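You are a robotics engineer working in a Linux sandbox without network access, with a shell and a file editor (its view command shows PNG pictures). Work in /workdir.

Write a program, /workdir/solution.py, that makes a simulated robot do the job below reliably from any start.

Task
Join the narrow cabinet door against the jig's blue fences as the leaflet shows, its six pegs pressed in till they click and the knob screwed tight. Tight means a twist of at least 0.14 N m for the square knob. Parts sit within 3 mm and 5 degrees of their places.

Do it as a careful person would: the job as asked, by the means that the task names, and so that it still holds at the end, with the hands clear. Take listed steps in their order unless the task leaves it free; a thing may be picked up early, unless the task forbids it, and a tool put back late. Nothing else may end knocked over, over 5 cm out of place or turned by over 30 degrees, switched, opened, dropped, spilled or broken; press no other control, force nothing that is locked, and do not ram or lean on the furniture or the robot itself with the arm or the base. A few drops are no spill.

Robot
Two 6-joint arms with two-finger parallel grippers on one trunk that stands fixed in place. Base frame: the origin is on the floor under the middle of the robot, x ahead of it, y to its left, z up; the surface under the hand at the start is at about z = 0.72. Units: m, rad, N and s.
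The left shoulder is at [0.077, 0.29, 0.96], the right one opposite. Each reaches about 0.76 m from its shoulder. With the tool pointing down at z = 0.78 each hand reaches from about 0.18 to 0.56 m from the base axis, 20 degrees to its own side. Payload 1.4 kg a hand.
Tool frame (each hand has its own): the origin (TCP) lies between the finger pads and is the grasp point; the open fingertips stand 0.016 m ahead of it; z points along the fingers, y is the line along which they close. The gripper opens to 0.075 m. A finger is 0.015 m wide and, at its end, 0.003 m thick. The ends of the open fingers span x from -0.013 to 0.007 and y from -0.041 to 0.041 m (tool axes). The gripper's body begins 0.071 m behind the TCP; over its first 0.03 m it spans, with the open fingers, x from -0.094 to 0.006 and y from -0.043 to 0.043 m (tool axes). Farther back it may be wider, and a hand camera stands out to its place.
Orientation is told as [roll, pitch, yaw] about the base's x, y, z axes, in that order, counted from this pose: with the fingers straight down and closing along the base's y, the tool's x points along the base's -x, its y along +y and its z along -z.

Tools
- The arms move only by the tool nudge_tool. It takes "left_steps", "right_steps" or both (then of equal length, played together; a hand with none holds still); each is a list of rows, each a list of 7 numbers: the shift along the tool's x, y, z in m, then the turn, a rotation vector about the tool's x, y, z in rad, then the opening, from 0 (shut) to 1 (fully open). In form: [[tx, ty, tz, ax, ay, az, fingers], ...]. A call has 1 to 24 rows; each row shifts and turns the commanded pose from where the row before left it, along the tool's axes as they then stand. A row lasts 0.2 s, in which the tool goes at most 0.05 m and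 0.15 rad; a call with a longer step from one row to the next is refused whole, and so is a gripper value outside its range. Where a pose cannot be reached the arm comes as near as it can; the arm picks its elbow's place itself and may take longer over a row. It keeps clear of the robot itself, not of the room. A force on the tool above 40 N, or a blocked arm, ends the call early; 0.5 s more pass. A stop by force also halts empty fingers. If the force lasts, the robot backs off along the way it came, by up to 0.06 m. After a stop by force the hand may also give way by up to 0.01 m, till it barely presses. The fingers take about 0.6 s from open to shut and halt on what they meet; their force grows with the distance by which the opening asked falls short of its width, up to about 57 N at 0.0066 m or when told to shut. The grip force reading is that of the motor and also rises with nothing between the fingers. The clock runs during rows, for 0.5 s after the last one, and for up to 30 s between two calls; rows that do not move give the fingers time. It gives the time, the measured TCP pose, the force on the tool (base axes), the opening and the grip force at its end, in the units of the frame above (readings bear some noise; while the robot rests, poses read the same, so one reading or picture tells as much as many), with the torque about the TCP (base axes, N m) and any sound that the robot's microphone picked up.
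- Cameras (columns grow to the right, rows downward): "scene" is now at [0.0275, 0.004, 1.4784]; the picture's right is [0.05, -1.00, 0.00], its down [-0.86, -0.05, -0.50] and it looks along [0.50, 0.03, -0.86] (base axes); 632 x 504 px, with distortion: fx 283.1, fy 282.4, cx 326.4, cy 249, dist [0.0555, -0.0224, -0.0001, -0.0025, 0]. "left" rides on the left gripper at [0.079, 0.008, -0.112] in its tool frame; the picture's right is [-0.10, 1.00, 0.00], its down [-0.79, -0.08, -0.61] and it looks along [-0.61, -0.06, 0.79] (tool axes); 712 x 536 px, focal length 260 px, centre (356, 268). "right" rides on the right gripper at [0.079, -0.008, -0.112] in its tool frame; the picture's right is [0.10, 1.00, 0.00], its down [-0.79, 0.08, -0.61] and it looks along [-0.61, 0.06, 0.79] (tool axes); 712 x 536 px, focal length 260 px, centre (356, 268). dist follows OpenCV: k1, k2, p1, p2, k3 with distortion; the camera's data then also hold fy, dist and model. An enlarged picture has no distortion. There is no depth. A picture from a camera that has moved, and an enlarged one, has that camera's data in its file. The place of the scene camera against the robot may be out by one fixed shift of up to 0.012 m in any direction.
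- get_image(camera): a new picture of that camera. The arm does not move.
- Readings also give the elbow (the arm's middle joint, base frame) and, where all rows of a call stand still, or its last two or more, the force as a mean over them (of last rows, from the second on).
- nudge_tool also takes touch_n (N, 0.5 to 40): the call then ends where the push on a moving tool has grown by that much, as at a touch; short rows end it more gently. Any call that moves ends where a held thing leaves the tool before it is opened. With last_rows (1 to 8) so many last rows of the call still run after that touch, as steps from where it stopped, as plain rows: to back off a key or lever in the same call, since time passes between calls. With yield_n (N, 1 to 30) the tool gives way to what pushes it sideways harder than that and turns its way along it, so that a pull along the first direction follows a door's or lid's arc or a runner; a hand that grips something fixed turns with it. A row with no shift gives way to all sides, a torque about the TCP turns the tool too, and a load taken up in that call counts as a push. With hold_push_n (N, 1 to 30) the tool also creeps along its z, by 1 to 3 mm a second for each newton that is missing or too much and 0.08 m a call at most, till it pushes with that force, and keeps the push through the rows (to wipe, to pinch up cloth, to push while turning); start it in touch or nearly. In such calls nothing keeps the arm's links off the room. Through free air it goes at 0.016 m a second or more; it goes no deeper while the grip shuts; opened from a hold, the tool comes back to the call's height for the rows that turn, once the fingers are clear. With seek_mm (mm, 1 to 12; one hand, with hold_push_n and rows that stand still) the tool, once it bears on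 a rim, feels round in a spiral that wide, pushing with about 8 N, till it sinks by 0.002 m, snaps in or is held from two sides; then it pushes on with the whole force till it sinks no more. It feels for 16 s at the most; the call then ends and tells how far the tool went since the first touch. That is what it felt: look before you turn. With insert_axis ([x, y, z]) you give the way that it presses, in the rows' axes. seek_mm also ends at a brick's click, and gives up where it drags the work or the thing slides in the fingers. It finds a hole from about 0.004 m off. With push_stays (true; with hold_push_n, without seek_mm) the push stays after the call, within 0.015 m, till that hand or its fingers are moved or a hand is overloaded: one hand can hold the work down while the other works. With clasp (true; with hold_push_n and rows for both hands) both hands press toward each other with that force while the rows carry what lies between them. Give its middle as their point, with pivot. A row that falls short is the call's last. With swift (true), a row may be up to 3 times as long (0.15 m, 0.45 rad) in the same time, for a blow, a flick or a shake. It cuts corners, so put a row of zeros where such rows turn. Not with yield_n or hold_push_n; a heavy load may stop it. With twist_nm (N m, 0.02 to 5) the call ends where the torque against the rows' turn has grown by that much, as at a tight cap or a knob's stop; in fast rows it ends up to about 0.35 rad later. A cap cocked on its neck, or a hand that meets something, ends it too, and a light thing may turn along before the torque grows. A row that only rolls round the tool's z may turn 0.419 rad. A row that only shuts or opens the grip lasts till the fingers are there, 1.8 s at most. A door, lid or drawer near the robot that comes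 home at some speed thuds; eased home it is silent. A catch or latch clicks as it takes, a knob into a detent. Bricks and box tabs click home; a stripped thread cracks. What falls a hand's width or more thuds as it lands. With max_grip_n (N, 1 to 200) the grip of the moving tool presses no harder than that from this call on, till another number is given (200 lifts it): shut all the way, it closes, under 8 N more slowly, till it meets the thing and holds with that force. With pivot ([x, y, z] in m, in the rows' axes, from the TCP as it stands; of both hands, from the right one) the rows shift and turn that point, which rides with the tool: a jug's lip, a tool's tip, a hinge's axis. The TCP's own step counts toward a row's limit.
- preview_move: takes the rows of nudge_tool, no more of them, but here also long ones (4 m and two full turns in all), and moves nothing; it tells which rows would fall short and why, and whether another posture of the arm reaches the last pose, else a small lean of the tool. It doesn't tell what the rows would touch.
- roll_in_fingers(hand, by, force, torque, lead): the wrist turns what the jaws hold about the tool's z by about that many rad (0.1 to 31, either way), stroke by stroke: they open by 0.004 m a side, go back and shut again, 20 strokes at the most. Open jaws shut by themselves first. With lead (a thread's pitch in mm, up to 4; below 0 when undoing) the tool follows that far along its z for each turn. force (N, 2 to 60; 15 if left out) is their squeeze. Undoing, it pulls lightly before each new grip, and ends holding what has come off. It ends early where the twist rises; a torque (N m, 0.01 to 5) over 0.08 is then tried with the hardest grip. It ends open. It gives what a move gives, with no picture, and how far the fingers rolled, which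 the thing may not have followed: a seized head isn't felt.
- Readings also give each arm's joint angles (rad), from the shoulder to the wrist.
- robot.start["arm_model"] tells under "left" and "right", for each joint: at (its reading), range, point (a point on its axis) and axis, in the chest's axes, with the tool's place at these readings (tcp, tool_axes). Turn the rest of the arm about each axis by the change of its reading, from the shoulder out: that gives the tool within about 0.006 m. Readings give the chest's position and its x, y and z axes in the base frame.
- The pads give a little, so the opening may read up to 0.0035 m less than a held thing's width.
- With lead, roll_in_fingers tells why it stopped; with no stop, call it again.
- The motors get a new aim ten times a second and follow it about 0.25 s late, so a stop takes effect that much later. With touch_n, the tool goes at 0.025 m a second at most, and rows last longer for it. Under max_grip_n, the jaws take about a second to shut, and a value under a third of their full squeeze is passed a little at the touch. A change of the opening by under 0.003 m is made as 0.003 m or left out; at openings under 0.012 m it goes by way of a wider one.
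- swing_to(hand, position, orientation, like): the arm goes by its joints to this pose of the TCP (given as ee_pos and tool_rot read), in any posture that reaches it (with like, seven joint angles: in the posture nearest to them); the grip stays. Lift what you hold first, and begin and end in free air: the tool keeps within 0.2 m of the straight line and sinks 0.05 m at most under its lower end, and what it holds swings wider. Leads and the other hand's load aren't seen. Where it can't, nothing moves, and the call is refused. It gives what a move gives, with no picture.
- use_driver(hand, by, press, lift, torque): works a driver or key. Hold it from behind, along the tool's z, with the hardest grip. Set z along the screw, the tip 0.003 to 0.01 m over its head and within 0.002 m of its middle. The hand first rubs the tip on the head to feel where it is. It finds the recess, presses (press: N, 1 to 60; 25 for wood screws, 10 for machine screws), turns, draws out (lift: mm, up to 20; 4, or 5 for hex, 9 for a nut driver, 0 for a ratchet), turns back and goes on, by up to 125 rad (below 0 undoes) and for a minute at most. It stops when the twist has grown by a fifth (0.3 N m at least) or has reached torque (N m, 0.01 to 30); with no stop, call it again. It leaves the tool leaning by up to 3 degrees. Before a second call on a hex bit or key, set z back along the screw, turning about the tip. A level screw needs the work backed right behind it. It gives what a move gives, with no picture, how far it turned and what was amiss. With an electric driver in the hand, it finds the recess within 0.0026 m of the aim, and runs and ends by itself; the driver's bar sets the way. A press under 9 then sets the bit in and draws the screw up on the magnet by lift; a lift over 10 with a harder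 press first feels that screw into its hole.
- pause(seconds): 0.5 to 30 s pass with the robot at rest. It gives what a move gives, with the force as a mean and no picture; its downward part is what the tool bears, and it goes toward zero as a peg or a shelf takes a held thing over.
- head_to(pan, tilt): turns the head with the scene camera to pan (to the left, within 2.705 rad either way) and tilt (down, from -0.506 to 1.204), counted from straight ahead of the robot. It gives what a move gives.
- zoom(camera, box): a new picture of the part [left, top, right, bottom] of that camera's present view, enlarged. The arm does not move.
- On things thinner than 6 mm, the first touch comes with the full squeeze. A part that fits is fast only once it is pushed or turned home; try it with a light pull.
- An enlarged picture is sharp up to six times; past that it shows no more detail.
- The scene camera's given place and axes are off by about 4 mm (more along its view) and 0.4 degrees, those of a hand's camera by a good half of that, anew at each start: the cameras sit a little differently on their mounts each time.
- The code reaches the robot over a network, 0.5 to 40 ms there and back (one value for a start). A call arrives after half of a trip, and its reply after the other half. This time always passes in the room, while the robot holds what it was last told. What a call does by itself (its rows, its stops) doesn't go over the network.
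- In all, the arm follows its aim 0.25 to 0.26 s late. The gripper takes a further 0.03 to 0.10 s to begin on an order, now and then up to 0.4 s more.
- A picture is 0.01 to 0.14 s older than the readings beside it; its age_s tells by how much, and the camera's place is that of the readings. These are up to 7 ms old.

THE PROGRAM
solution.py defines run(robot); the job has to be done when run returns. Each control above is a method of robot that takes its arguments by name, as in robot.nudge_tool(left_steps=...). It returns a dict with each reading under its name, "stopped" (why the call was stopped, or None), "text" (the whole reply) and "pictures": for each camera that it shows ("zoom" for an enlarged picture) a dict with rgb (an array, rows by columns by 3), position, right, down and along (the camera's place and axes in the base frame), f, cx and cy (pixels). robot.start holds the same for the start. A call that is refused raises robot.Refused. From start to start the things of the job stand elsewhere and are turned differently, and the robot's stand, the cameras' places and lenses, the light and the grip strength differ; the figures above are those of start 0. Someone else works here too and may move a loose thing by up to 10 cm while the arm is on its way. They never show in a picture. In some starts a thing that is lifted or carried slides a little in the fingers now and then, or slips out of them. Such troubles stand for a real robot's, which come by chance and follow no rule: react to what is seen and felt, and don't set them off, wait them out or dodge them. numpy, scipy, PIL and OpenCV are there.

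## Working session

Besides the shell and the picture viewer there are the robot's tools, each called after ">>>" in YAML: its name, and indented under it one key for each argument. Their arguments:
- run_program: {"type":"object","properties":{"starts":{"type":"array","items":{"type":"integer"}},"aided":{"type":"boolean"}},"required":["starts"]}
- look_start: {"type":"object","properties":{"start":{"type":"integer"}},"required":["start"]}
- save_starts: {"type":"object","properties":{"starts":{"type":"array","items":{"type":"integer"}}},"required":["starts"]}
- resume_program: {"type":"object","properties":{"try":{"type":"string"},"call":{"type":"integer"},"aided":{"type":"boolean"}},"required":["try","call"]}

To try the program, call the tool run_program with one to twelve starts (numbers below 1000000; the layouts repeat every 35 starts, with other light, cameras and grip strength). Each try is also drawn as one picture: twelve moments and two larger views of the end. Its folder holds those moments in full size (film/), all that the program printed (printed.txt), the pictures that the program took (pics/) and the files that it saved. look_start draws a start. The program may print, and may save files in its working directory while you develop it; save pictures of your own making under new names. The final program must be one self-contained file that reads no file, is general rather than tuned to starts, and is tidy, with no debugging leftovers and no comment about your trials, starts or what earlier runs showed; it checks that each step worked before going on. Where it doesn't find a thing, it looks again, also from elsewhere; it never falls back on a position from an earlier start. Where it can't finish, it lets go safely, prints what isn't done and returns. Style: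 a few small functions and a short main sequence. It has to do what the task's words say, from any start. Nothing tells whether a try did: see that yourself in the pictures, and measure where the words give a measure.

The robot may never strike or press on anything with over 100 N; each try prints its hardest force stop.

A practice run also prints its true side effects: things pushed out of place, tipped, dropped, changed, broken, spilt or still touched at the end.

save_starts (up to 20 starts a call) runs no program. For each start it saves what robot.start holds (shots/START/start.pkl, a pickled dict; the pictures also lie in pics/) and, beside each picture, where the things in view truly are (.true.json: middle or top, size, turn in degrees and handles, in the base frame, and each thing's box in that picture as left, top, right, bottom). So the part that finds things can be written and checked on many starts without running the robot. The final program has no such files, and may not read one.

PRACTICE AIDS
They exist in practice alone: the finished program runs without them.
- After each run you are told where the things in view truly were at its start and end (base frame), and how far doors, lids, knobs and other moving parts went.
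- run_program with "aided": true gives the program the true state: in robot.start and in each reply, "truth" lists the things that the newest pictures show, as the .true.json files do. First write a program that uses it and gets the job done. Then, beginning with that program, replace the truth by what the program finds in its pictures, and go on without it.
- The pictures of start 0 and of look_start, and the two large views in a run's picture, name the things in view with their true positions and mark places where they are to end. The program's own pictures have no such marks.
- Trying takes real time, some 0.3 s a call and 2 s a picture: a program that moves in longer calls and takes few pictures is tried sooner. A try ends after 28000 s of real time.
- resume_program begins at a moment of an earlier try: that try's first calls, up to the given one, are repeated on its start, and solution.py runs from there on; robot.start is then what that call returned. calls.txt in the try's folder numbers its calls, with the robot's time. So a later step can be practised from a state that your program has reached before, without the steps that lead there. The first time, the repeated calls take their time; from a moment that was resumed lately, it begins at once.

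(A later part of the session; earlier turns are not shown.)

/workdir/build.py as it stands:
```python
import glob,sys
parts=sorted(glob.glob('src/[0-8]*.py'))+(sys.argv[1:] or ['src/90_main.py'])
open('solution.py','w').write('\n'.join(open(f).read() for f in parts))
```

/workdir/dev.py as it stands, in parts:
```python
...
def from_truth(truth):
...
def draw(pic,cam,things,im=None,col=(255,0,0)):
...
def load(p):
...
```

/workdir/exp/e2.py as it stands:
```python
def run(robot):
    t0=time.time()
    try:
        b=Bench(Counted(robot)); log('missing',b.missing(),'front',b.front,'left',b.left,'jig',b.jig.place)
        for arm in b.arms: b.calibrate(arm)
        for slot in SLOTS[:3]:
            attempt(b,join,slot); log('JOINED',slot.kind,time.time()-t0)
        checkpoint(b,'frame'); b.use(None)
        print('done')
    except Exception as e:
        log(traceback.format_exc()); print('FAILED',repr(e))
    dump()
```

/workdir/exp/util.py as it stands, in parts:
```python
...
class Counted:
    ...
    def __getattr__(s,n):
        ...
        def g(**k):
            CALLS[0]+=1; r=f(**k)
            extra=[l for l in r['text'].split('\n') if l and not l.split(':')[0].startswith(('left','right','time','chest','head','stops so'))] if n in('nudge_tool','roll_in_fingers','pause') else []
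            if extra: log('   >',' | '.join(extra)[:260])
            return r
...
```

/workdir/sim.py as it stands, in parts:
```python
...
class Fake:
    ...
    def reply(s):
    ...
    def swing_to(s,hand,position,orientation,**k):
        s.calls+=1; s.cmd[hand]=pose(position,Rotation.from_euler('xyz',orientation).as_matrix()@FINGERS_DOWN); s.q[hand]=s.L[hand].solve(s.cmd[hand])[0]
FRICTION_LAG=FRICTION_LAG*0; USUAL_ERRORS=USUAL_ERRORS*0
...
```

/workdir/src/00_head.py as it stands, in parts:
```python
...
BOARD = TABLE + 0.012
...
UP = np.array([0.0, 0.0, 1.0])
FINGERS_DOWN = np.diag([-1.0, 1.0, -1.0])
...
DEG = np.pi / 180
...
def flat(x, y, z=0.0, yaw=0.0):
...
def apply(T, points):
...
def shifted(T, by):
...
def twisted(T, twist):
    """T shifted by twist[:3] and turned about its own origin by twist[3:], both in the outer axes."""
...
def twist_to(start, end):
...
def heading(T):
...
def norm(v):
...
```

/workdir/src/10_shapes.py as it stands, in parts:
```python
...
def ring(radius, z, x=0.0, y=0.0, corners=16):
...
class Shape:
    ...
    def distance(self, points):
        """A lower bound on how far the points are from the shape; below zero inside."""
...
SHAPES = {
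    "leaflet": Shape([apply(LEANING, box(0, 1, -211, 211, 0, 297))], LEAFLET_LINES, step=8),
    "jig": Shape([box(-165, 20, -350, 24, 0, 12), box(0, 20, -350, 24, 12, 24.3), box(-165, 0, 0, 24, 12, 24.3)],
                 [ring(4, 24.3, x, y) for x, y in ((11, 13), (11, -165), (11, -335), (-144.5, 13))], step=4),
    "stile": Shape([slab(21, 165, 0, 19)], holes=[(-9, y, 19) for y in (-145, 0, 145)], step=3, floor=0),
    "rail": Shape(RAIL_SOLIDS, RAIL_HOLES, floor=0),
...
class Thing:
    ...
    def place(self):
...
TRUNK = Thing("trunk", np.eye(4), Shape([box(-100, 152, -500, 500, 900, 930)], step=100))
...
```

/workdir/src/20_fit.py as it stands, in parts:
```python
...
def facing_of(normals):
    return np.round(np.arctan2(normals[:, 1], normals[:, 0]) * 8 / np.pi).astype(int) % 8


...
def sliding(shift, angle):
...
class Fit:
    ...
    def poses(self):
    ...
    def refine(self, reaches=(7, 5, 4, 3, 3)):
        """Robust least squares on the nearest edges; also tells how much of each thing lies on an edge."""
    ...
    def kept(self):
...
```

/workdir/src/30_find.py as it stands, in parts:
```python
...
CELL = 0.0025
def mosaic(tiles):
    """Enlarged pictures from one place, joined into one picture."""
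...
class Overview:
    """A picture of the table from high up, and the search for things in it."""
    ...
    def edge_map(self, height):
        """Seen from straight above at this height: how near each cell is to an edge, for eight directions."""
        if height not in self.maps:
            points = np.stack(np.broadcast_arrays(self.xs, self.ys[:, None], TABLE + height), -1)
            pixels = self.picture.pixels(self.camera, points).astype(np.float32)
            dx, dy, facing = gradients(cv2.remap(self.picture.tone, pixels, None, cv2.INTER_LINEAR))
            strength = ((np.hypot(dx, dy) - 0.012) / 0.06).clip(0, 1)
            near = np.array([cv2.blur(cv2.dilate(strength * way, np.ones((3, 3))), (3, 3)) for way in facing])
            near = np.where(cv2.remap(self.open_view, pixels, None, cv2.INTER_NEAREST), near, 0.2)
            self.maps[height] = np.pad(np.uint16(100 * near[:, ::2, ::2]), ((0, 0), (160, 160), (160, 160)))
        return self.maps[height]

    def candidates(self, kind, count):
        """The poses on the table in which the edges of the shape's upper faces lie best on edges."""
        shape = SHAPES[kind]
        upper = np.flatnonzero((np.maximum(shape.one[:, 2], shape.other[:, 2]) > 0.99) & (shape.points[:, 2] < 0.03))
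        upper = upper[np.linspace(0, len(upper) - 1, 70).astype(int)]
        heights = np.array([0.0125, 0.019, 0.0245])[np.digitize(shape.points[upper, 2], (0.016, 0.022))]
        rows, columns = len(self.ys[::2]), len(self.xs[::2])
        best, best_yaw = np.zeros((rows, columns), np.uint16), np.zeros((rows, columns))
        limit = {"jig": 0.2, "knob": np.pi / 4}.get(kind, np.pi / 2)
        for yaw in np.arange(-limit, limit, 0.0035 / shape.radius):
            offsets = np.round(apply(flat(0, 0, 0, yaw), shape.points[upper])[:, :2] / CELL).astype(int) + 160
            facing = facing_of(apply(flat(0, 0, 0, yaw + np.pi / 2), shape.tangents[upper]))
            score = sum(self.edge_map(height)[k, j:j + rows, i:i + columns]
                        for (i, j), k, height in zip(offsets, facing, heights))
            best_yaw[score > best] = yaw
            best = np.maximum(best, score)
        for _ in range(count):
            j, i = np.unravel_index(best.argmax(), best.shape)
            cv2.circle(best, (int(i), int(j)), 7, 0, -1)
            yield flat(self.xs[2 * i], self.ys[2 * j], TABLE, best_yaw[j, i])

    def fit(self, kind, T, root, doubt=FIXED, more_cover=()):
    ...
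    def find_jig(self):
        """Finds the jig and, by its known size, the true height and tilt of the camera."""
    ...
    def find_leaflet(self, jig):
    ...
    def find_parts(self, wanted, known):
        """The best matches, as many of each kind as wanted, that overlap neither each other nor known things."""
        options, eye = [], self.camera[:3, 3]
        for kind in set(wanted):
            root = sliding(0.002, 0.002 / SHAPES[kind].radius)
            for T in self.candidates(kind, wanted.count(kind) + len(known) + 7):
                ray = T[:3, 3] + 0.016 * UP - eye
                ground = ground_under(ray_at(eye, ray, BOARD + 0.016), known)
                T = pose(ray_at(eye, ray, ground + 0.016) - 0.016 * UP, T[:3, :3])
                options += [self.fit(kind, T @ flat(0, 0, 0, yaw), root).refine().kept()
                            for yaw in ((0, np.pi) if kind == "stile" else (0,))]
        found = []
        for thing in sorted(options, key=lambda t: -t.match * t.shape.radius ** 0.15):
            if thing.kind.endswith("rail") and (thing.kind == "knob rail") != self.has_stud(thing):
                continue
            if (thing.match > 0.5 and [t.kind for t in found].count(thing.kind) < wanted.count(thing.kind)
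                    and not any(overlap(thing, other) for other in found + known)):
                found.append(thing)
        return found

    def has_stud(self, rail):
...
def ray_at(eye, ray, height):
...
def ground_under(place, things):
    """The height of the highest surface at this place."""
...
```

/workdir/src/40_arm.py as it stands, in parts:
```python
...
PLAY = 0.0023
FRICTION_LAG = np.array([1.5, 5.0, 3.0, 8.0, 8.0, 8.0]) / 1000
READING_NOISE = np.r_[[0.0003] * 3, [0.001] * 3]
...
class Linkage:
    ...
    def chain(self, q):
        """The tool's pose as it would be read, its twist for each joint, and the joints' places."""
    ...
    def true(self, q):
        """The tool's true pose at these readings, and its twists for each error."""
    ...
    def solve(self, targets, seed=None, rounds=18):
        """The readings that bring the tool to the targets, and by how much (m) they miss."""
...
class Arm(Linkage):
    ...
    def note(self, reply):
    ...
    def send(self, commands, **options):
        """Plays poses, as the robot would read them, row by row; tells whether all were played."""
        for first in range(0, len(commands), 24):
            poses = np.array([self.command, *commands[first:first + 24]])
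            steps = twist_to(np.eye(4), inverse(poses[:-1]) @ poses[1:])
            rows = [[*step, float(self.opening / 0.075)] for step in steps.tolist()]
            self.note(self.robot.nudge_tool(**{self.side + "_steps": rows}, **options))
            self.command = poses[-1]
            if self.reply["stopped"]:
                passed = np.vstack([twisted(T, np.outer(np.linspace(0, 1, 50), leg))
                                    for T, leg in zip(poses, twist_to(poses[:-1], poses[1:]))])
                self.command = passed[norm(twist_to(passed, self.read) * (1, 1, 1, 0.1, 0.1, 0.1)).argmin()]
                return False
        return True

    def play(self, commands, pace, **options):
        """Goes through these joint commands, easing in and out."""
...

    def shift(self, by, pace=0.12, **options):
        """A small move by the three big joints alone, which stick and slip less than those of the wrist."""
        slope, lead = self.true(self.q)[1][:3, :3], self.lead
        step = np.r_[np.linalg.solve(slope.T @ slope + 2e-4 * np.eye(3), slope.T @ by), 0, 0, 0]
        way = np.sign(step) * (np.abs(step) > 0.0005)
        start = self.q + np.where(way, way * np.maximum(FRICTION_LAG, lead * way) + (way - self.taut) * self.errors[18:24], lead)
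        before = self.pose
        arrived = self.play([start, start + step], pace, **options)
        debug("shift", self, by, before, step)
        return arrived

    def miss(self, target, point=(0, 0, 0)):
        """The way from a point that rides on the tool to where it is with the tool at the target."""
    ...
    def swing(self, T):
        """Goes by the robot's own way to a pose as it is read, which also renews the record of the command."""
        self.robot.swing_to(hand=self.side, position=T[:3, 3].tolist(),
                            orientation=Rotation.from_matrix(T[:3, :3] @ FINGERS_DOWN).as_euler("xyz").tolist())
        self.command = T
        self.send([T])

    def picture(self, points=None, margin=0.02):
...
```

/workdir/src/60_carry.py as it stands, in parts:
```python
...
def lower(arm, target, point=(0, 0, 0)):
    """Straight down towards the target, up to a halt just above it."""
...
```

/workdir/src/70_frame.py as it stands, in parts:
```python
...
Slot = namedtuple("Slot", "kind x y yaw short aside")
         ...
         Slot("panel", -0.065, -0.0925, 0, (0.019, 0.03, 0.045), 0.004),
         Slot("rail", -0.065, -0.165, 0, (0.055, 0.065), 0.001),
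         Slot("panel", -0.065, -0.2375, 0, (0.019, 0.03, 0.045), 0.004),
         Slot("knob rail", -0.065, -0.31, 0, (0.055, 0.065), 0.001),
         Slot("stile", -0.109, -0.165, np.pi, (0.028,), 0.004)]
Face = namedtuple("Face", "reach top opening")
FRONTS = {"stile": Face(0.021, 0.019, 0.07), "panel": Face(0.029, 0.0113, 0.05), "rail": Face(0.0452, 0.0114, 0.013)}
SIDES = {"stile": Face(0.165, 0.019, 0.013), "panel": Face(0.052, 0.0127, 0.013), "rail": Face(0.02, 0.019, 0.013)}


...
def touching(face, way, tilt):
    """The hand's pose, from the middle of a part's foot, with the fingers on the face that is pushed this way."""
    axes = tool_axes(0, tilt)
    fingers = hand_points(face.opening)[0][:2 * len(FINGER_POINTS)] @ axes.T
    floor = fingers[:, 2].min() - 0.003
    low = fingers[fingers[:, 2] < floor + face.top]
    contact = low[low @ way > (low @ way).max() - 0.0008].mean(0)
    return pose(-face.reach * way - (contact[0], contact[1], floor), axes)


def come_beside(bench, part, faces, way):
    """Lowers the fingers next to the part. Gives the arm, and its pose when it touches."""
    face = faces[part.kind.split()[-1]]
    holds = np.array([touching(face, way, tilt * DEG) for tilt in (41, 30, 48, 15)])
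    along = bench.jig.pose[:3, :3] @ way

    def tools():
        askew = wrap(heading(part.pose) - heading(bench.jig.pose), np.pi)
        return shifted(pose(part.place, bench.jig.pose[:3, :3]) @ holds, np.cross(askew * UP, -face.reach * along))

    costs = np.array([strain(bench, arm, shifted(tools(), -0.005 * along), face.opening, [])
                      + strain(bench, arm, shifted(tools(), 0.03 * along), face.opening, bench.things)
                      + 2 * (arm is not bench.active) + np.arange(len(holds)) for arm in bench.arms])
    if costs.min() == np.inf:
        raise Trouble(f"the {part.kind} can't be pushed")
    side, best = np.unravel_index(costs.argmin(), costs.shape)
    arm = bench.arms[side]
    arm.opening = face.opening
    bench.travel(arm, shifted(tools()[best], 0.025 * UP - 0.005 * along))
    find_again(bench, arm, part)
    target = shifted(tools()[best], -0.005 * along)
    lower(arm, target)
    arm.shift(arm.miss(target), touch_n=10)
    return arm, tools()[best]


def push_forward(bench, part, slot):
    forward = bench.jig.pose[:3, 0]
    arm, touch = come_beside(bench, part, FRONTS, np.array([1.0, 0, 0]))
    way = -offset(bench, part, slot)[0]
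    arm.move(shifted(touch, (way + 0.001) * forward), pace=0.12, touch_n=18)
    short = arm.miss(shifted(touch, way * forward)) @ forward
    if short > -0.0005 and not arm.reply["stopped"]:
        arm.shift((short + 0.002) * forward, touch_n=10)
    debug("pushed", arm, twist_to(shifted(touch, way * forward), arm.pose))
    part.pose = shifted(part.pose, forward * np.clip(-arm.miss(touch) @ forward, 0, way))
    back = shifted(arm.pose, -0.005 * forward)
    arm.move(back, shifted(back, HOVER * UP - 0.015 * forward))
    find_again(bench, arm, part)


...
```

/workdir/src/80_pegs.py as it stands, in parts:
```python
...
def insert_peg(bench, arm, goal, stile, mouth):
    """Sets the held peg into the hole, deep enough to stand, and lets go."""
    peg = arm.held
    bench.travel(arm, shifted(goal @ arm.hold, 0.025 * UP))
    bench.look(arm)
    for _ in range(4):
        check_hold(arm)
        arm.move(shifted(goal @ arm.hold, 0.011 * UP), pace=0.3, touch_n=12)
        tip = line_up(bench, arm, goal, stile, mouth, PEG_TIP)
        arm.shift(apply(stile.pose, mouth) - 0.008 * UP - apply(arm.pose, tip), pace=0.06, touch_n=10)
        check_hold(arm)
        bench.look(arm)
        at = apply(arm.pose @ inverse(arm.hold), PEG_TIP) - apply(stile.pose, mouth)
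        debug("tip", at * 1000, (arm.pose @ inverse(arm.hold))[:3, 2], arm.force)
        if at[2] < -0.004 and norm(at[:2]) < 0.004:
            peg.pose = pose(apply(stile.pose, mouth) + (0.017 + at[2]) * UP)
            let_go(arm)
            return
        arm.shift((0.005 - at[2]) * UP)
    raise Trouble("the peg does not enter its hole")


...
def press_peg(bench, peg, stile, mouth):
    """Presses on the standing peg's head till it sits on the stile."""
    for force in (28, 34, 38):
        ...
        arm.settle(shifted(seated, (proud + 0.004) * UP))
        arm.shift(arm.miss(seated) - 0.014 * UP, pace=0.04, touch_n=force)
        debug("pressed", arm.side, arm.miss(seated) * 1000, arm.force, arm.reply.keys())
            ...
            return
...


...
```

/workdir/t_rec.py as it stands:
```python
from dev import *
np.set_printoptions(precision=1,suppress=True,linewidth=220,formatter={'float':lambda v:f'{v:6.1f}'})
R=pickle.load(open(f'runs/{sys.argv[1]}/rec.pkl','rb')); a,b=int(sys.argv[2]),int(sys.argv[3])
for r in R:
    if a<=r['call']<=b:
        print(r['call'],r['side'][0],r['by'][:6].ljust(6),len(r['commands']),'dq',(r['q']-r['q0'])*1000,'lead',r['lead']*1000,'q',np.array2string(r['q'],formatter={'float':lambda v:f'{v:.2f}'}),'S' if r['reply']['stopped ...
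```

```bash
cd /workdir; cat >> dev.py <<'E'
def load_raw(p):
    d=json.load(open(p+'.json')); d['rgb']=np.array(Image.open(p+'.png').convert('RGB')); return d
def surveys(run):
    """all head mosaics of a run"""
    fs=sorted(glob.glob(f'/workdir/runs/{run}/pics/*.png'),key=lambda f:int(os.path.basename(f).split('_')[0])); out=[]
    for i,f in enumerate(fs):
        if f.endswith('scene.png') and len(fs)>i+6 and all(g.endswith('zoom.png') for g in fs[i+1:i+7]): out.append(mosaic([load_raw(g[:-4]) for g in fs[i+1:i+7]]))
    return out
E
cat > t_f2.py <<'E'
from dev import *
W=['stile']*2+['rail']*2+['knob rail']+['panel']*2+['holder','knob']
ims=[]
for run in sys.argv[1:]:
    pic=surveys(run)[0]; ov=Overview(pic,pic.told,[TRUNK])
    jig=ov.find_jig(); lf=ov.find_leaflet(jig); ov=Overview(pic,ov.camera,[TRUNK,lf])
    parts=ov.find_parts(W,[jig]); print(run,[(p.kind,round(p.match,2)) for p in parts])
    for T in ov.candidates('panel',8): f=ov.fit('panel',T,sliding(.002,.03)).refine(); print('  ',T[:2,3],round(heading(T)/DEG),round(f.matches[0],2))
    ims.append(draw(pic,ov.camera,parts+[jig,lf]))
cv2.imwrite('/tmp/m.png',np.vstack([i[:,:min(j.shape[1] for j in ims)] for i in ims])[...,::-1]); print(ims[0].shape)
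E
python t_f2.py 014_start6 015_start4
```

```text
014_start6 [('stile', np.float64(1.0)), ('stile', np.float64(1.0)), ('holder', np.float64(0.99)), ('rail', np.float64(0.85)), ('rail', np.float64(0.85)), ('knob rail', np.float64(0.83)), ('panel', np.float64(0.8)), ('knob', np.float64(0.79))]
   [ 0.34 -0.17] -3 0.8
   [ 0.42 -0.05] 1 0.31
   [0.42 0.18] 1 0.38
   [ 0.3  -0.16] 1 0.27
   [ 0.29 -0.  ] 1 0.29
   [0.35 0.51] 1 0.45
   [0.29 0.04] -3 0.28
   [0.3  0.12] 1 0.25
015_start4 [('stile', np.float64(1.0)), ('stile', np.float64(0.99)), ('holder', np.float64(0.99)), ('rail', np.float64(0.94)), ('rail', np.float64(0.92)), ('knob rail', np.float64(0.91)), ('panel', np.float64(0.64)), ('knob', np.float64(0.67))]
   [ 0.58 -0.03] -3 0.35
   [ 0.38 -0.02] 1 0.3
   [ 0.59 -0.  ] -3 0.31
   [ 0.36 -0.17] -83 0.64
   [0.25 0.07] 1 0.24
   [0.25 0.05] 1 0.26
   [0.25 0.09] 1 0.23
   [0.25 0.03] 1 0.21
(899, 1881, 3)
```

View /tmp/m.png

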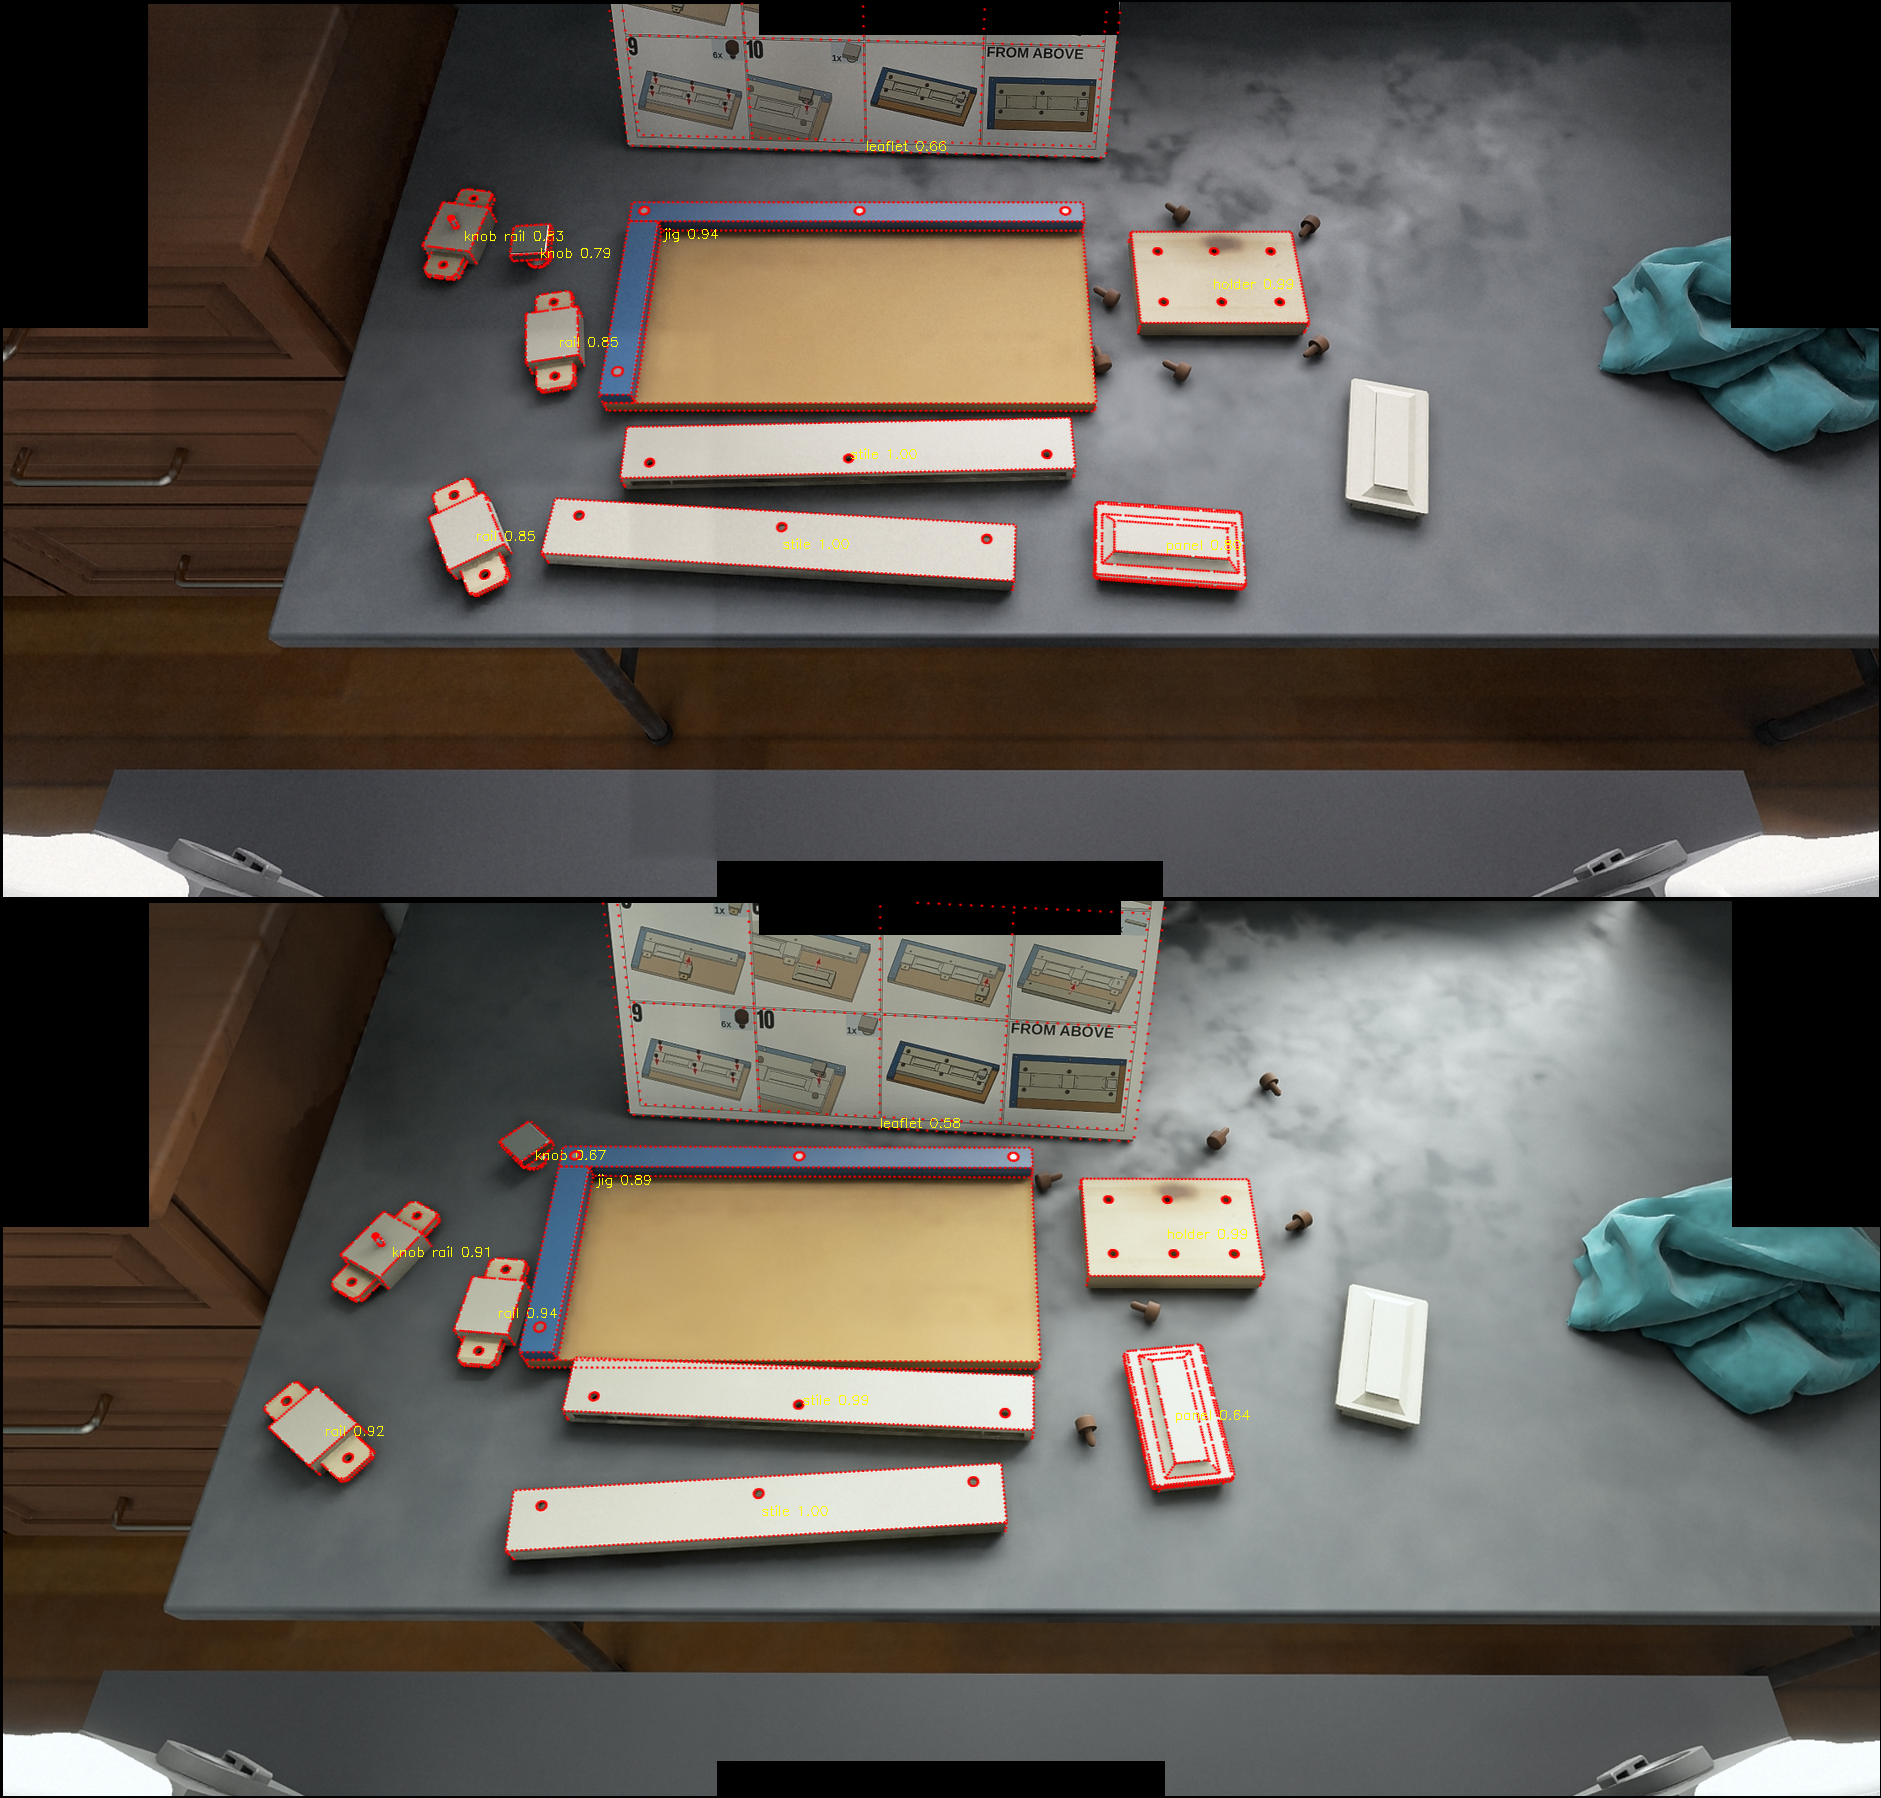

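```bash
cd /workdir
python - <<'E'
def sub(p,a,b,n=1):
    s=open(p).read(); assert s.count(a)>=1,(p,a); open(p,'w').write(s.replace(a,b))
p='src/30_find.py'
sub(p,'''        """The poses on the table in which the edges of the shape's upper faces lie best on edges."""
        shape = SHAPES[kind]
        upper = np.flatnonzero((np.maximum(shape.one[:, 2], shape.other[:, 2]) > 0.99) & (shape.points[:, 2] < 0.03))
''','''        """The poses on the table in which the outer edges of the shape's upper faces lie best on edges."""
        shape = SHAPES[kind]
        outside = shape.points + 0.0025 * np.where((shape.one[:, 2] > 0.99)[:, None], shape.other, shape.one) / np.maximum(
            norm(shape.one[:, :2]), norm(shape.other[:, :2])).clip(0.1)[:, None]
        rim = np.all([shape.distance(outside * (1, 1, 0) + z * UP) > 0 for z in (0.0095, 0.018)], 0)
        upper = np.flatnonzero((np.maximum(shape.one[:, 2], shape.other[:, 2]) > 0.99) & rim)
''')
sub(p,'''                ground = ground_under(ray_at(eye, ray, BOARD + 0.016), known)
                T =''','''                ground = min(BOARD, ground_under(ray_at(eye, ray, BOARD + 0.016), known))
                T =''')
p='src/40_arm.py'
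sub(p,"FRICTION_LAG = np.array([1.5, 5.0, 3.0, 8.0, 8.0, 8.0]) / 1000","FRICTION_LAG = np.array([1.0, 5.5, 5.0, 8.0, 8.0, 8.0]) / 1000")
sub(p,'''        """Plays poses, as the robot would read them, row by row; tells whether all were played."""
''','''        """Plays poses, as the robot would read them, row by row; tells whether all were played."""
        self.stopped = None
''')
sub(p,'''                passed = np.vstack([twisted(T, np.outer(np.linspace(0, 1, 50), leg))
                                    for T, leg in zip(poses, twist_to(poses[:-1], poses[1:]))])
                self.command = passed[norm(twist_to(passed, self.read) * (1, 1, 1, 0.1, 0.1, 0.1)).argmin()]
                return False
''','''                self.stopped = self.reply
                self.swing(self.read)
                return False
''')
sub(p,'''    def shift(self, by, pace=0.12, **options):
        """A small move by the three big joints alone, which stick and slip less than those of the wrist."""
        slope, lead = self.true(self.q)[1][:3, :3], self.lead
        step = np.r_[np.linalg.solve(slope.T @ slope + 2e-4 * np.eye(3), slope.T @ by), 0, 0, 0]
        way = np.sign(step) * (np.abs(step) > 0.0005)
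        start = self.q + np.where(way, way * np.maximum(FRICTION_LAG, lead * way) + (way - self.taut) * self.errors[18:24], lead)
        before = self.pose
        arrived = self.play([start, start + step], pace, **options)
''','''    def shift(self, by, stride=0.003, **options):
        """A small move by the three big joints alone, which stick and slip less than those of the wrist."""
        slope, count = self.true(self.q)[1][:3, :3], int(norm(by) / stride) + 1
        step = np.r_[np.linalg.solve(slope.T @ slope + 2e-4 * np.eye(3), slope.T @ by), 0, 0, 0]
        way = np.sign(step) * (np.abs(step) > 0.0005)
        start = self.q + way * FRICTION_LAG + np.abs(way) * (way - self.taut) * self.errors[18:24]
        before = self.pose
        arrived = self.send(self.chain(start + np.outer(np.r_[1:count + 1, count] / count, step))[0], **options)
''')
sub(p,'''        self.robot.swing_to(hand=self.side, position=T[:3, 3].tolist(),
                            orientation=Rotation.from_matrix(T[:3, :3] @ FINGERS_DOWN).as_euler("xyz").tolist())
        self.command = T
        self.send([T])
''','''        self.note(self.robot.swing_to(
            hand=self.side, position=T[:3, 3].tolist(), like=np.insert(self.q, 2, 0).tolist(),
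            orientation=Rotation.from_matrix(T[:3, :3] @ FINGERS_DOWN).as_euler("xyz").tolist()))
        self.command = T
''')
p='src/70_frame.py'
sub(p,'''         Slot("rail", -0.065, -0.165, 0, (0.055, 0.065), 0.001),''','''         Slot("rail", -0.065, -0.165, 0, (0.028, 0.04, 0.055), 0.011),''')
sub(p,'''-0.31, 0, (0.055, 0.065), 0.001),''','''-0.31, 0, (0.028, 0.04, 0.055), 0.011),''')
sub(p,'''Face = namedtuple("Face", "reach top opening")
FRONTS = {"stile": Face(0.021, 0.019, 0.07), "panel": Face(0.029, 0.0113, 0.05), "rail": Face(0.0452, 0.0114, 0.013)}
SIDES = {"stile": Face(0.165, 0.019, 0.013), "panel": Face(0.052, 0.0127, 0.013), "rail": Face(0.02, 0.019, 0.013)}
''','''Face = namedtuple("Face", "reach floor top opening")
FRONTS = {"stile": Face(0.021, 0.004, 0.019, 0.07), "panel": Face(0.029, 0.0, 0.0113, 0.05),
          "rail": Face(0.0452, 0.0, 0.0114, 0.011)}
SIDES = {"stile": Face(0.165, 0.009, 0.019, 0.013), "panel": Face(0.052, 0.005, 0.0127, 0.013),
         "rail": Face(0.02, 0.009, 0.019, 0.013)}
''')
sub(p,"floor = fingers[:, 2].min() - 0.003","floor = fingers[:, 2].min() - max(face.floor, 0.003)")
sub(p,'''    target = shifted(tools()[best], -0.005 * along)
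    lower(arm, target)
    arm.shift(arm.miss(target), touch_n=10)
    return arm, tools()[best]
''','''    touch = shifted(tools()[best], min(0, face.floor - 0.003) * UP)
    lower(arm, shifted(touch, -0.005 * along))
    arm.shift(arm.miss(touch) - 0.005 * along, touch_n=10)
    return arm, touch
''')
sub(p,'not arm.reply["stopped"]','not arm.stopped')
p='src/80_pegs.py'
sub(p,"pace=0.06, touch_n=10","stride=0.002, touch_n=10"); sub(p,"pace=0.04, touch_n=force","stride=0.0015, touch_n=force")
p='exp/util.py'
sub(p,"""not l.split(':')[0].startswith(('left','right','time','chest','head','stops so'))] if n in('nudge_tool','roll_in_fingers','pause')""","""not l.startswith(('left_','right_','left joints','right joints','time','chest','head','stops so'))] if n in('nudge_tool','roll_in_fingers','pause','swing_to')""")
sub('sim.py',"s.q[hand]=s.L[hand].solve(s.cmd[hand])[0]","s.q[hand]=s.L[hand].solve(s.cmd[hand])[0]; return s.reply()")
sub('exp/e2.py','SLOTS[:3]','SLOTS')
E
python t_find.py 0 1 2 3 4 5 6 7 8 9 10 11 | cut -c1-260;  python t_f2.py 014_start6 015_start4 | grep start
```

```text
0 1.6 1.4s leaf 0.72 [  58. -192.] -3 9 |stile 0.99 3,-3,-0|stile 0.99 3,-2,-0|rail 0.97 4,-3,-0|rail 0.97 4,-3,-0|knob rail 0.90 3,-4,-0|panel 0.55 1,-2,-1|panel 0.57 2,-2,-0|knob 0.70 2,-6,-1
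1 1.6 1.4s leaf 0.72 [  75. -107.] -8 9 |stile 0.95 1,1,0|stile 1.00 1,1,1|rail 0.93 -0,0,-0|rail 0.86 0,-0,0|knob rail 0.92 -1,0,0|panel 0.70 1,4,0|panel 0.83 2,1,1|knob 0.70 -2,-0,0
2 1.5 1.4s leaf 0.65 [ 122. -190.] 0 9 |stile 0.99 -7,4,0|stile 1.00 -7,3,-0|rail 0.94 -7,3,0|rail 0.97 -7,3,-0|knob rail 0.80 -7,4,0|panel 0.77 -7,4,-0|panel 0.63 -7,4,0|knob 0.77 -9,2,1
3 1.6 1.4s leaf 0.71 [ 78. -51.] 1 9 |stile 0.90 -3,1,0|stile 1.00 -3,1,1|rail 0.97 -4,-0,-0|rail 0.91 -4,0,0|knob rail 0.88 -5,1,-0|panel 0.79 -2,1,-0|panel 0.79 -2,1,1|knob 0.61 -6,0,-1
4 1.5 1.4s leaf 0.66 [  59. -227.] -4 9 |stile 1.00 -6,-0,-1|stile 1.00 -6,0,-1|rail 0.94 -5,-1,-0|rail 0.92 -5,-1,-0|knob rail 0.90 -6,-2,-0|panel 0.62 -7,0,0|panel 0.61 -8,-0,0|knob 0.70 -6,-3,-2
5 1.5 1.4s leaf 0.66 [  95. -143.] 3 9 |stile 0.73 -5,-6,0|stile 1.00 -5,-5,-0|rail 0.79 -6,-6,-0|rail 0.84 -5,-6,-0|knob rail 0.84 -7,-8,-0|panel 0.67 -6,-5,-0|panel 0.62 -7,-6,-0|knob 0.72 -7,-8,0
6 1.5 1.4s leaf 0.70 [  97. -166.] -2 9 |stile 1.00 -5,4,0|stile 1.00 -4,4,0|rail 0.85 -5,3,-1|rail 0.88 -5,4,0|knob rail 0.85 -5,3,-1|panel 0.80 -5,4,-0|panel 0.68 -6,4,-0|knob 0.85 -5,3,-1
7 1.5 1.4s leaf 0.65 [  93. -112.] -13 9 |stile 1.00 -13,1,-0|stile 0.99 -13,1,-0|rail 0.98 -15,-0,-1|rail 0.94 -13,1,0|knob rail 0.89 -13,0,-0|panel 0.71 -12,-0,-0|panel 0.73 -13,1,0|knob 0.78 -14,1,-0
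8 1.5 1.3s leaf 0.69 [  80. -155.] 4 9 |stile 0.98 1,-4,-0|stile 1.00 0,-5,0|rail 0.88 1,-5,0|rail 0.93 0,-6,0|knob rail 0.82 1,-6,-0|panel 0.78 0,-4,-0|panel 0.70 -0,-4,-0|knob 0.78 -1,-7,-2
9 1.5 1.4s leaf 0.64 [ 119. -178.] -7 8 |stile 0.99 -3,1,-0|stile 0.99 -3,0,0|rail 0.96 -3,-0,-0|rail 0.92 -4,-1,-0|knob rail MISS|panel 0.62 -2,0,0|panel 0.60 -3,-1,1|knob 0.70 -5,-2,0
10 1.5 1.4s leaf 0.66 [  49. -176.] -3 8 |stile 0.91 -8,3,-0|stile 1.00 -7,3,-1|rail 0.98 -7,2,-0|rail MISS|knob rail 0.78 -7,2,-0|panel 0.80 -8,3,-0|panel 0.75 -9,2,-0|knob 0.80 -8,1,1
11 1.5 1.4s leaf 0.59 [  79. -144.] -13 8 |stile 0.89 1,0,-1|stile MISS|rail 0.97 5,-0,-1|rail 0.89 4,0,-0|knob rail 0.84 4,-2,-1|panel 0.71 -5,1,-0|panel 0.85 -5,-0,-1|knob 0.75 3,-4,2
014_start6 [('stile', np.float64(1.0)), ('stile', np.float64(1.0)), ('holder', np.float64(0.99)), ('rail', np.float64(0.85)), ('rail', np.float64(0.85)), ('knob rail', np.float64(0.83)), ('panel', np.float64(0.8)), ('knob', np.float64(0.8)), ('panel', np.float64(0.66))]
015_start4 [('stile', np.float64(1.0)), ('stile', np.float64(0.99)), ('holder', np.float64(0.99)), ('rail', np.float64(0.94)), ('rail', np.float64(0.92)), ('knob rail', np.float64(0.91)), ('panel', np.float64(0.64)), ('knob', np.float64(0.68)), ('panel', np.float64(0.61))]
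```

```bash
cd /workdir; cat > ed.py <<'E'
def sub(p,a,b):
    p=p if '/' in p or '.' in p else __import__('glob').glob(f'/workdir/src/{p}*.py')[0]
    s=open(p).read(); assert s.count(a)>=1,(p,a); open(p,'w').write(s.replace(a,b))
def between(p,a,b,new):
    p=p if '/' in p or '.' in p else __import__('glob').glob(f'/workdir/src/{p}*.py')[0]
    s=open(p).read(); i=s.index(a); j=s.index(b,i) if b else len(s); open(p,'w').write(s[:i]+new+s[j:])
E
python - <<'E'
from ed import *
between('30','        outside = shape.points','        upper = np.flat','''        beside = (shape.points[:, None] + ring(0.0025, 0, corners=4)) * (1, 1, 0)
        rim = np.all([shape.distance(beside + z * UP) > 0 for z in (0.0095, 0.018)], 0).any(1)
''')
E
python t_find.py 9 10 11 | cut -c1-260; python - <<'E'
import cv2,numpy as np
cv2.imwrite('/tmp/m.png',np.hstack([cv2.imread(f'/workdir/tmp/s{n}.png')[150:800,a:a+600] for n,a in ((9,400),(10,200),(11,350))]))
E
```

```text
9 1.6 1.3s leaf 0.64 [ 119. -178.] -7 8 |stile 0.99 -3,1,-0|stile 0.99 -3,0,0|rail 0.96 -3,-0,-0|rail 0.92 -4,-1,-0|knob rail MISS|panel 0.62 -2,0,0|panel 0.60 -3,-1,1|knob 0.69 -5,-2,0
10 1.5 1.3s leaf 0.65 [  49. -176.] -3 8 |stile 0.91 -8,2,-0|stile 1.00 -7,3,-1|rail 0.98 -7,2,-0|rail MISS|knob rail 0.78 -7,2,-0|panel 0.81 -8,3,-0|panel 0.74 -9,2,0|knob 0.80 -8,1,1
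11 1.5 1.3s leaf 0.59 [  79. -144.] -13 8 |stile 0.89 1,0,-1|stile MISS|rail 0.97 5,-0,-1|rail 0.88 4,0,-0|knob rail 0.84 4,-2,-1|panel 0.71 -5,1,-0|panel 0.85 -5,-1,-1|knob 0.75 3,-4,2
```

View /tmp/m.png

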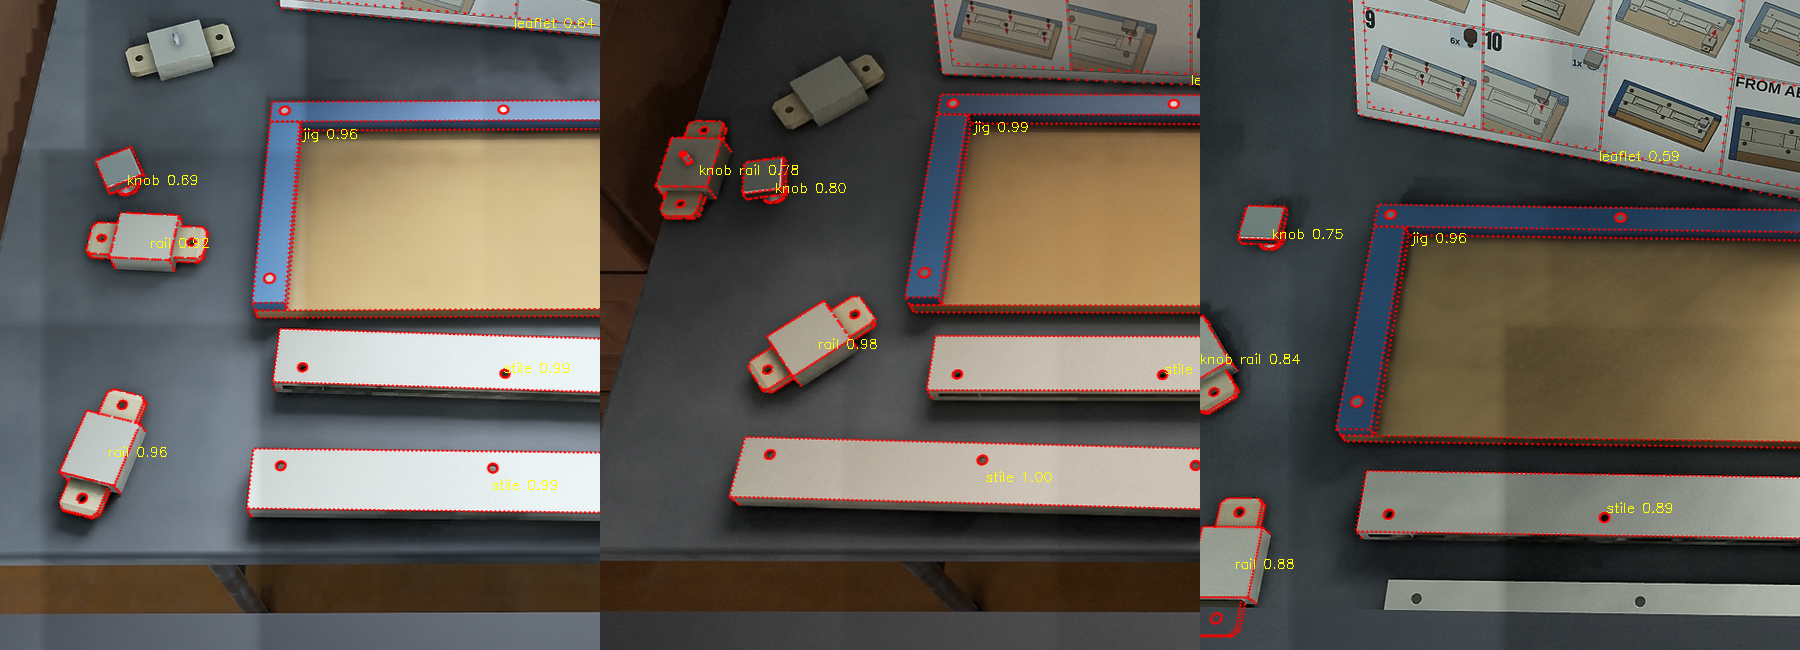

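```bash
cd /workdir; cat > t_f3.py <<'E'
from dev import *
for st in (9,10):
    o=pickle.load(open(f'runs/004_start{st}/out.pkl','rb'))
    pic=mosaic([r['pictures']['zoom'] for r in o[1:]]); ov=Overview(pic,pic.told,[TRUNK])
    jig=ov.find_jig(); lf=ov.find_leaflet(jig); ov=Overview(pic,ov.camera,[TRUNK,lf])
    print([(t.kind,t.place[:2]) for t in from_truth(o[0]['truth']) if 'rail' in t.kind])
    for T in ov.candidates('rail',10):
        t=ov.fit('rail',T,sliding(.002,.04)).refine().kept(); print('  ',T[:2,3],round(heading(T)/DEG),round(t.match,2),ov.has_stud(t))
E
python t_f3.py
```

```text
[('rail', array([0.3 , 0.25])), ('rail', array([0.47, 0.24])), ('knob rail', array([0.67, 0.24]))]
   [0.47 0.24] 87 0.92 False
   [0.3  0.24] -14 0.96 False
   [ 0.37 -0.32] 79 0.29 True
   [0.24 0.05] -90 0.15 True
   [0.34 0.52] -90 0.41 True
   [0.24 0.1 ] -90 0.27 True
   [0.24 0.02] -90 0.18 True
   [0.24 0.07] -86 0.28 True
   [0.34 0.5 ] -90 0.41 True
   [ 0.31 -0.12] -90 0.29 True
[('rail', array([0.38, 0.32])), ('rail', array([0.61, 0.35])), ('knob rail', array([0.53, 0.44]))]
   [0.37 0.32] -52 0.98 False
   [0.53 0.44] -1 0.85 True
   [0.23 0.22] -90 0.42 True
   [0.23 0.19] -90 0.37 True
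   [0.58 0.14] -90 0.44 False
   [0.23 0.16] -90 0.39 True
   [0.24 0.28] -90 0.34 True
   [0.23 0.26] -90 0.41 True
   [0.58 0.16] -90 0.28 False
   [0.58 0.18] -90 0.31 False
```

```bash
cd /workdir; python - <<'E'
from ed import *
between('30','        beside = (shape','        for _ in range(count):\n            j, i','''        beside = (shape.points[:, None] + ring(0.0025, 0, corners=4)[:4]) * (1, 1, 0)
        rims = np.all([shape.distance(beside + z * UP) > 0 for z in (0.0095, 0.018)], 0)
        upper = np.maximum(shape.one[:, 2], shape.other[:, 2]) > 0.99
        sides = [np.flatnonzero(upper & rim) for rim in rims.T]
        sides = np.array([side[np.linspace(0, len(side) - 1, 16).astype(int)] for side in sides])
        heights = np.array([0.0125, 0.019, 0.0245])[np.digitize(shape.points[sides, 2], (0.016, 0.022))]
        rows, columns = len(self.ys[::2]), len(self.xs[::2])
        best, best_yaw = np.zeros((rows, columns)), np.zeros((rows, columns))
        limit = {"jig": 0.2, "knob": np.pi / 4}.get(kind, np.pi / 2)
        for yaw in np.arange(-limit, limit, 0.0035 / shape.radius):
            offsets = np.round(apply(flat(0, 0, 0, yaw), shape.points[sides])[..., :2] / CELL).astype(int) + 160
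            facing = facing_of(apply(flat(0, 0, 0, yaw + np.pi / 2), shape.tangents[sides]))
            score = np.prod([sum((self.edge_map(height)[k, j:j + rows, i:i + columns] for (i, j), k, height in zip(*side)), 100)
                             for side in zip(offsets, facing, heights)], 0, float)
            best_yaw[score > best] = yaw
            best = np.maximum(best, score)
''')
sub('30','- 0.012) / 0.06).clip(0, 1)','- 0.012) / 0.04).clip(0, 1)')
sub('20','np.arctan2(normals[:, 1], normals[:, 0])','np.arctan2(normals[..., 1], normals[..., 0])')
E
python t_f3.py; python t_find.py 0 1 2 3 4 5 6 7 8 9 10 11 | cut -c1-260 | awk '{print $1,$2,$3,$4,$5}/MISS/{print}'
```

```text
[('rail', array([0.3 , 0.25])), ('rail', array([0.47, 0.24])), ('knob rail', array([0.67, 0.24]))]
   [0.3  0.25] -14 0.96 False
   [0.47 0.24] 87 0.92 False
   [0.66 0.24] -69 0.98 True
   [ 0.37 -0.31] 79 0.29 True
   [0.34 0.49] -90 0.4 True
   [0.3  0.44] 87 0.49 False
   [0.3  0.49] -86 0.32 False
   [0.24 0.12] 87 0.24 True
   [0.24 0.1 ] -90 0.26 True
   [0.34 0.56] -90 0.38 True
[('rail', array([0.38, 0.32])), ('rail', array([0.61, 0.35])), ('knob rail', array([0.53, 0.44]))]
   [0.37 0.32] -52 0.98 False
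   [0.53 0.44] -1 0.85 True
   [0.6  0.35] -52 0.98 False
   [ 0.26 -0.24] 62 0.32 True
   [0.24 0.32] 87 0.35 True
   [0.31 0.49] 83 0.36 False
   [ 0.35 -0.22] 58 0.29 True
   [0.58 0.18] -90 0.3 False
   [0.59 0.2 ] 87 0.34 True
   [0.23 0.22] -90 0.43 True
0 1.6 1.6s leaf 0.72
1 1.6 1.5s leaf 0.72
2 1.5 1.5s leaf 0.67
3 1.6 1.5s leaf 0.73
4 1.6 1.5s leaf 0.68
5 1.6 1.5s leaf 0.66
6 1.5 1.5s leaf 0.70
7 1.5 1.5s leaf 0.65
8 1.5 1.5s leaf 0.69
9 1.5 1.5s leaf 0.64
10 1.5 1.5s leaf 0.65
11 1.6 1.5s leaf 0.59
11 1.6 1.5s leaf 0.59 [  78. -146.] -13 8 |stile 0.88 2,3,-1|stile MISS|rail 0.96 7,3,-1|rail 0.89 5,3,-0|knob rail 0.85 6,1,-1|panel 0.73 -4,4,-0|panel 0.88 -5,3,-1|knob 0.75 5,-2,1
```

```bash
cd /workdir; python build.py exp/util.py exp/e2.py
```

```text
(no output)
```

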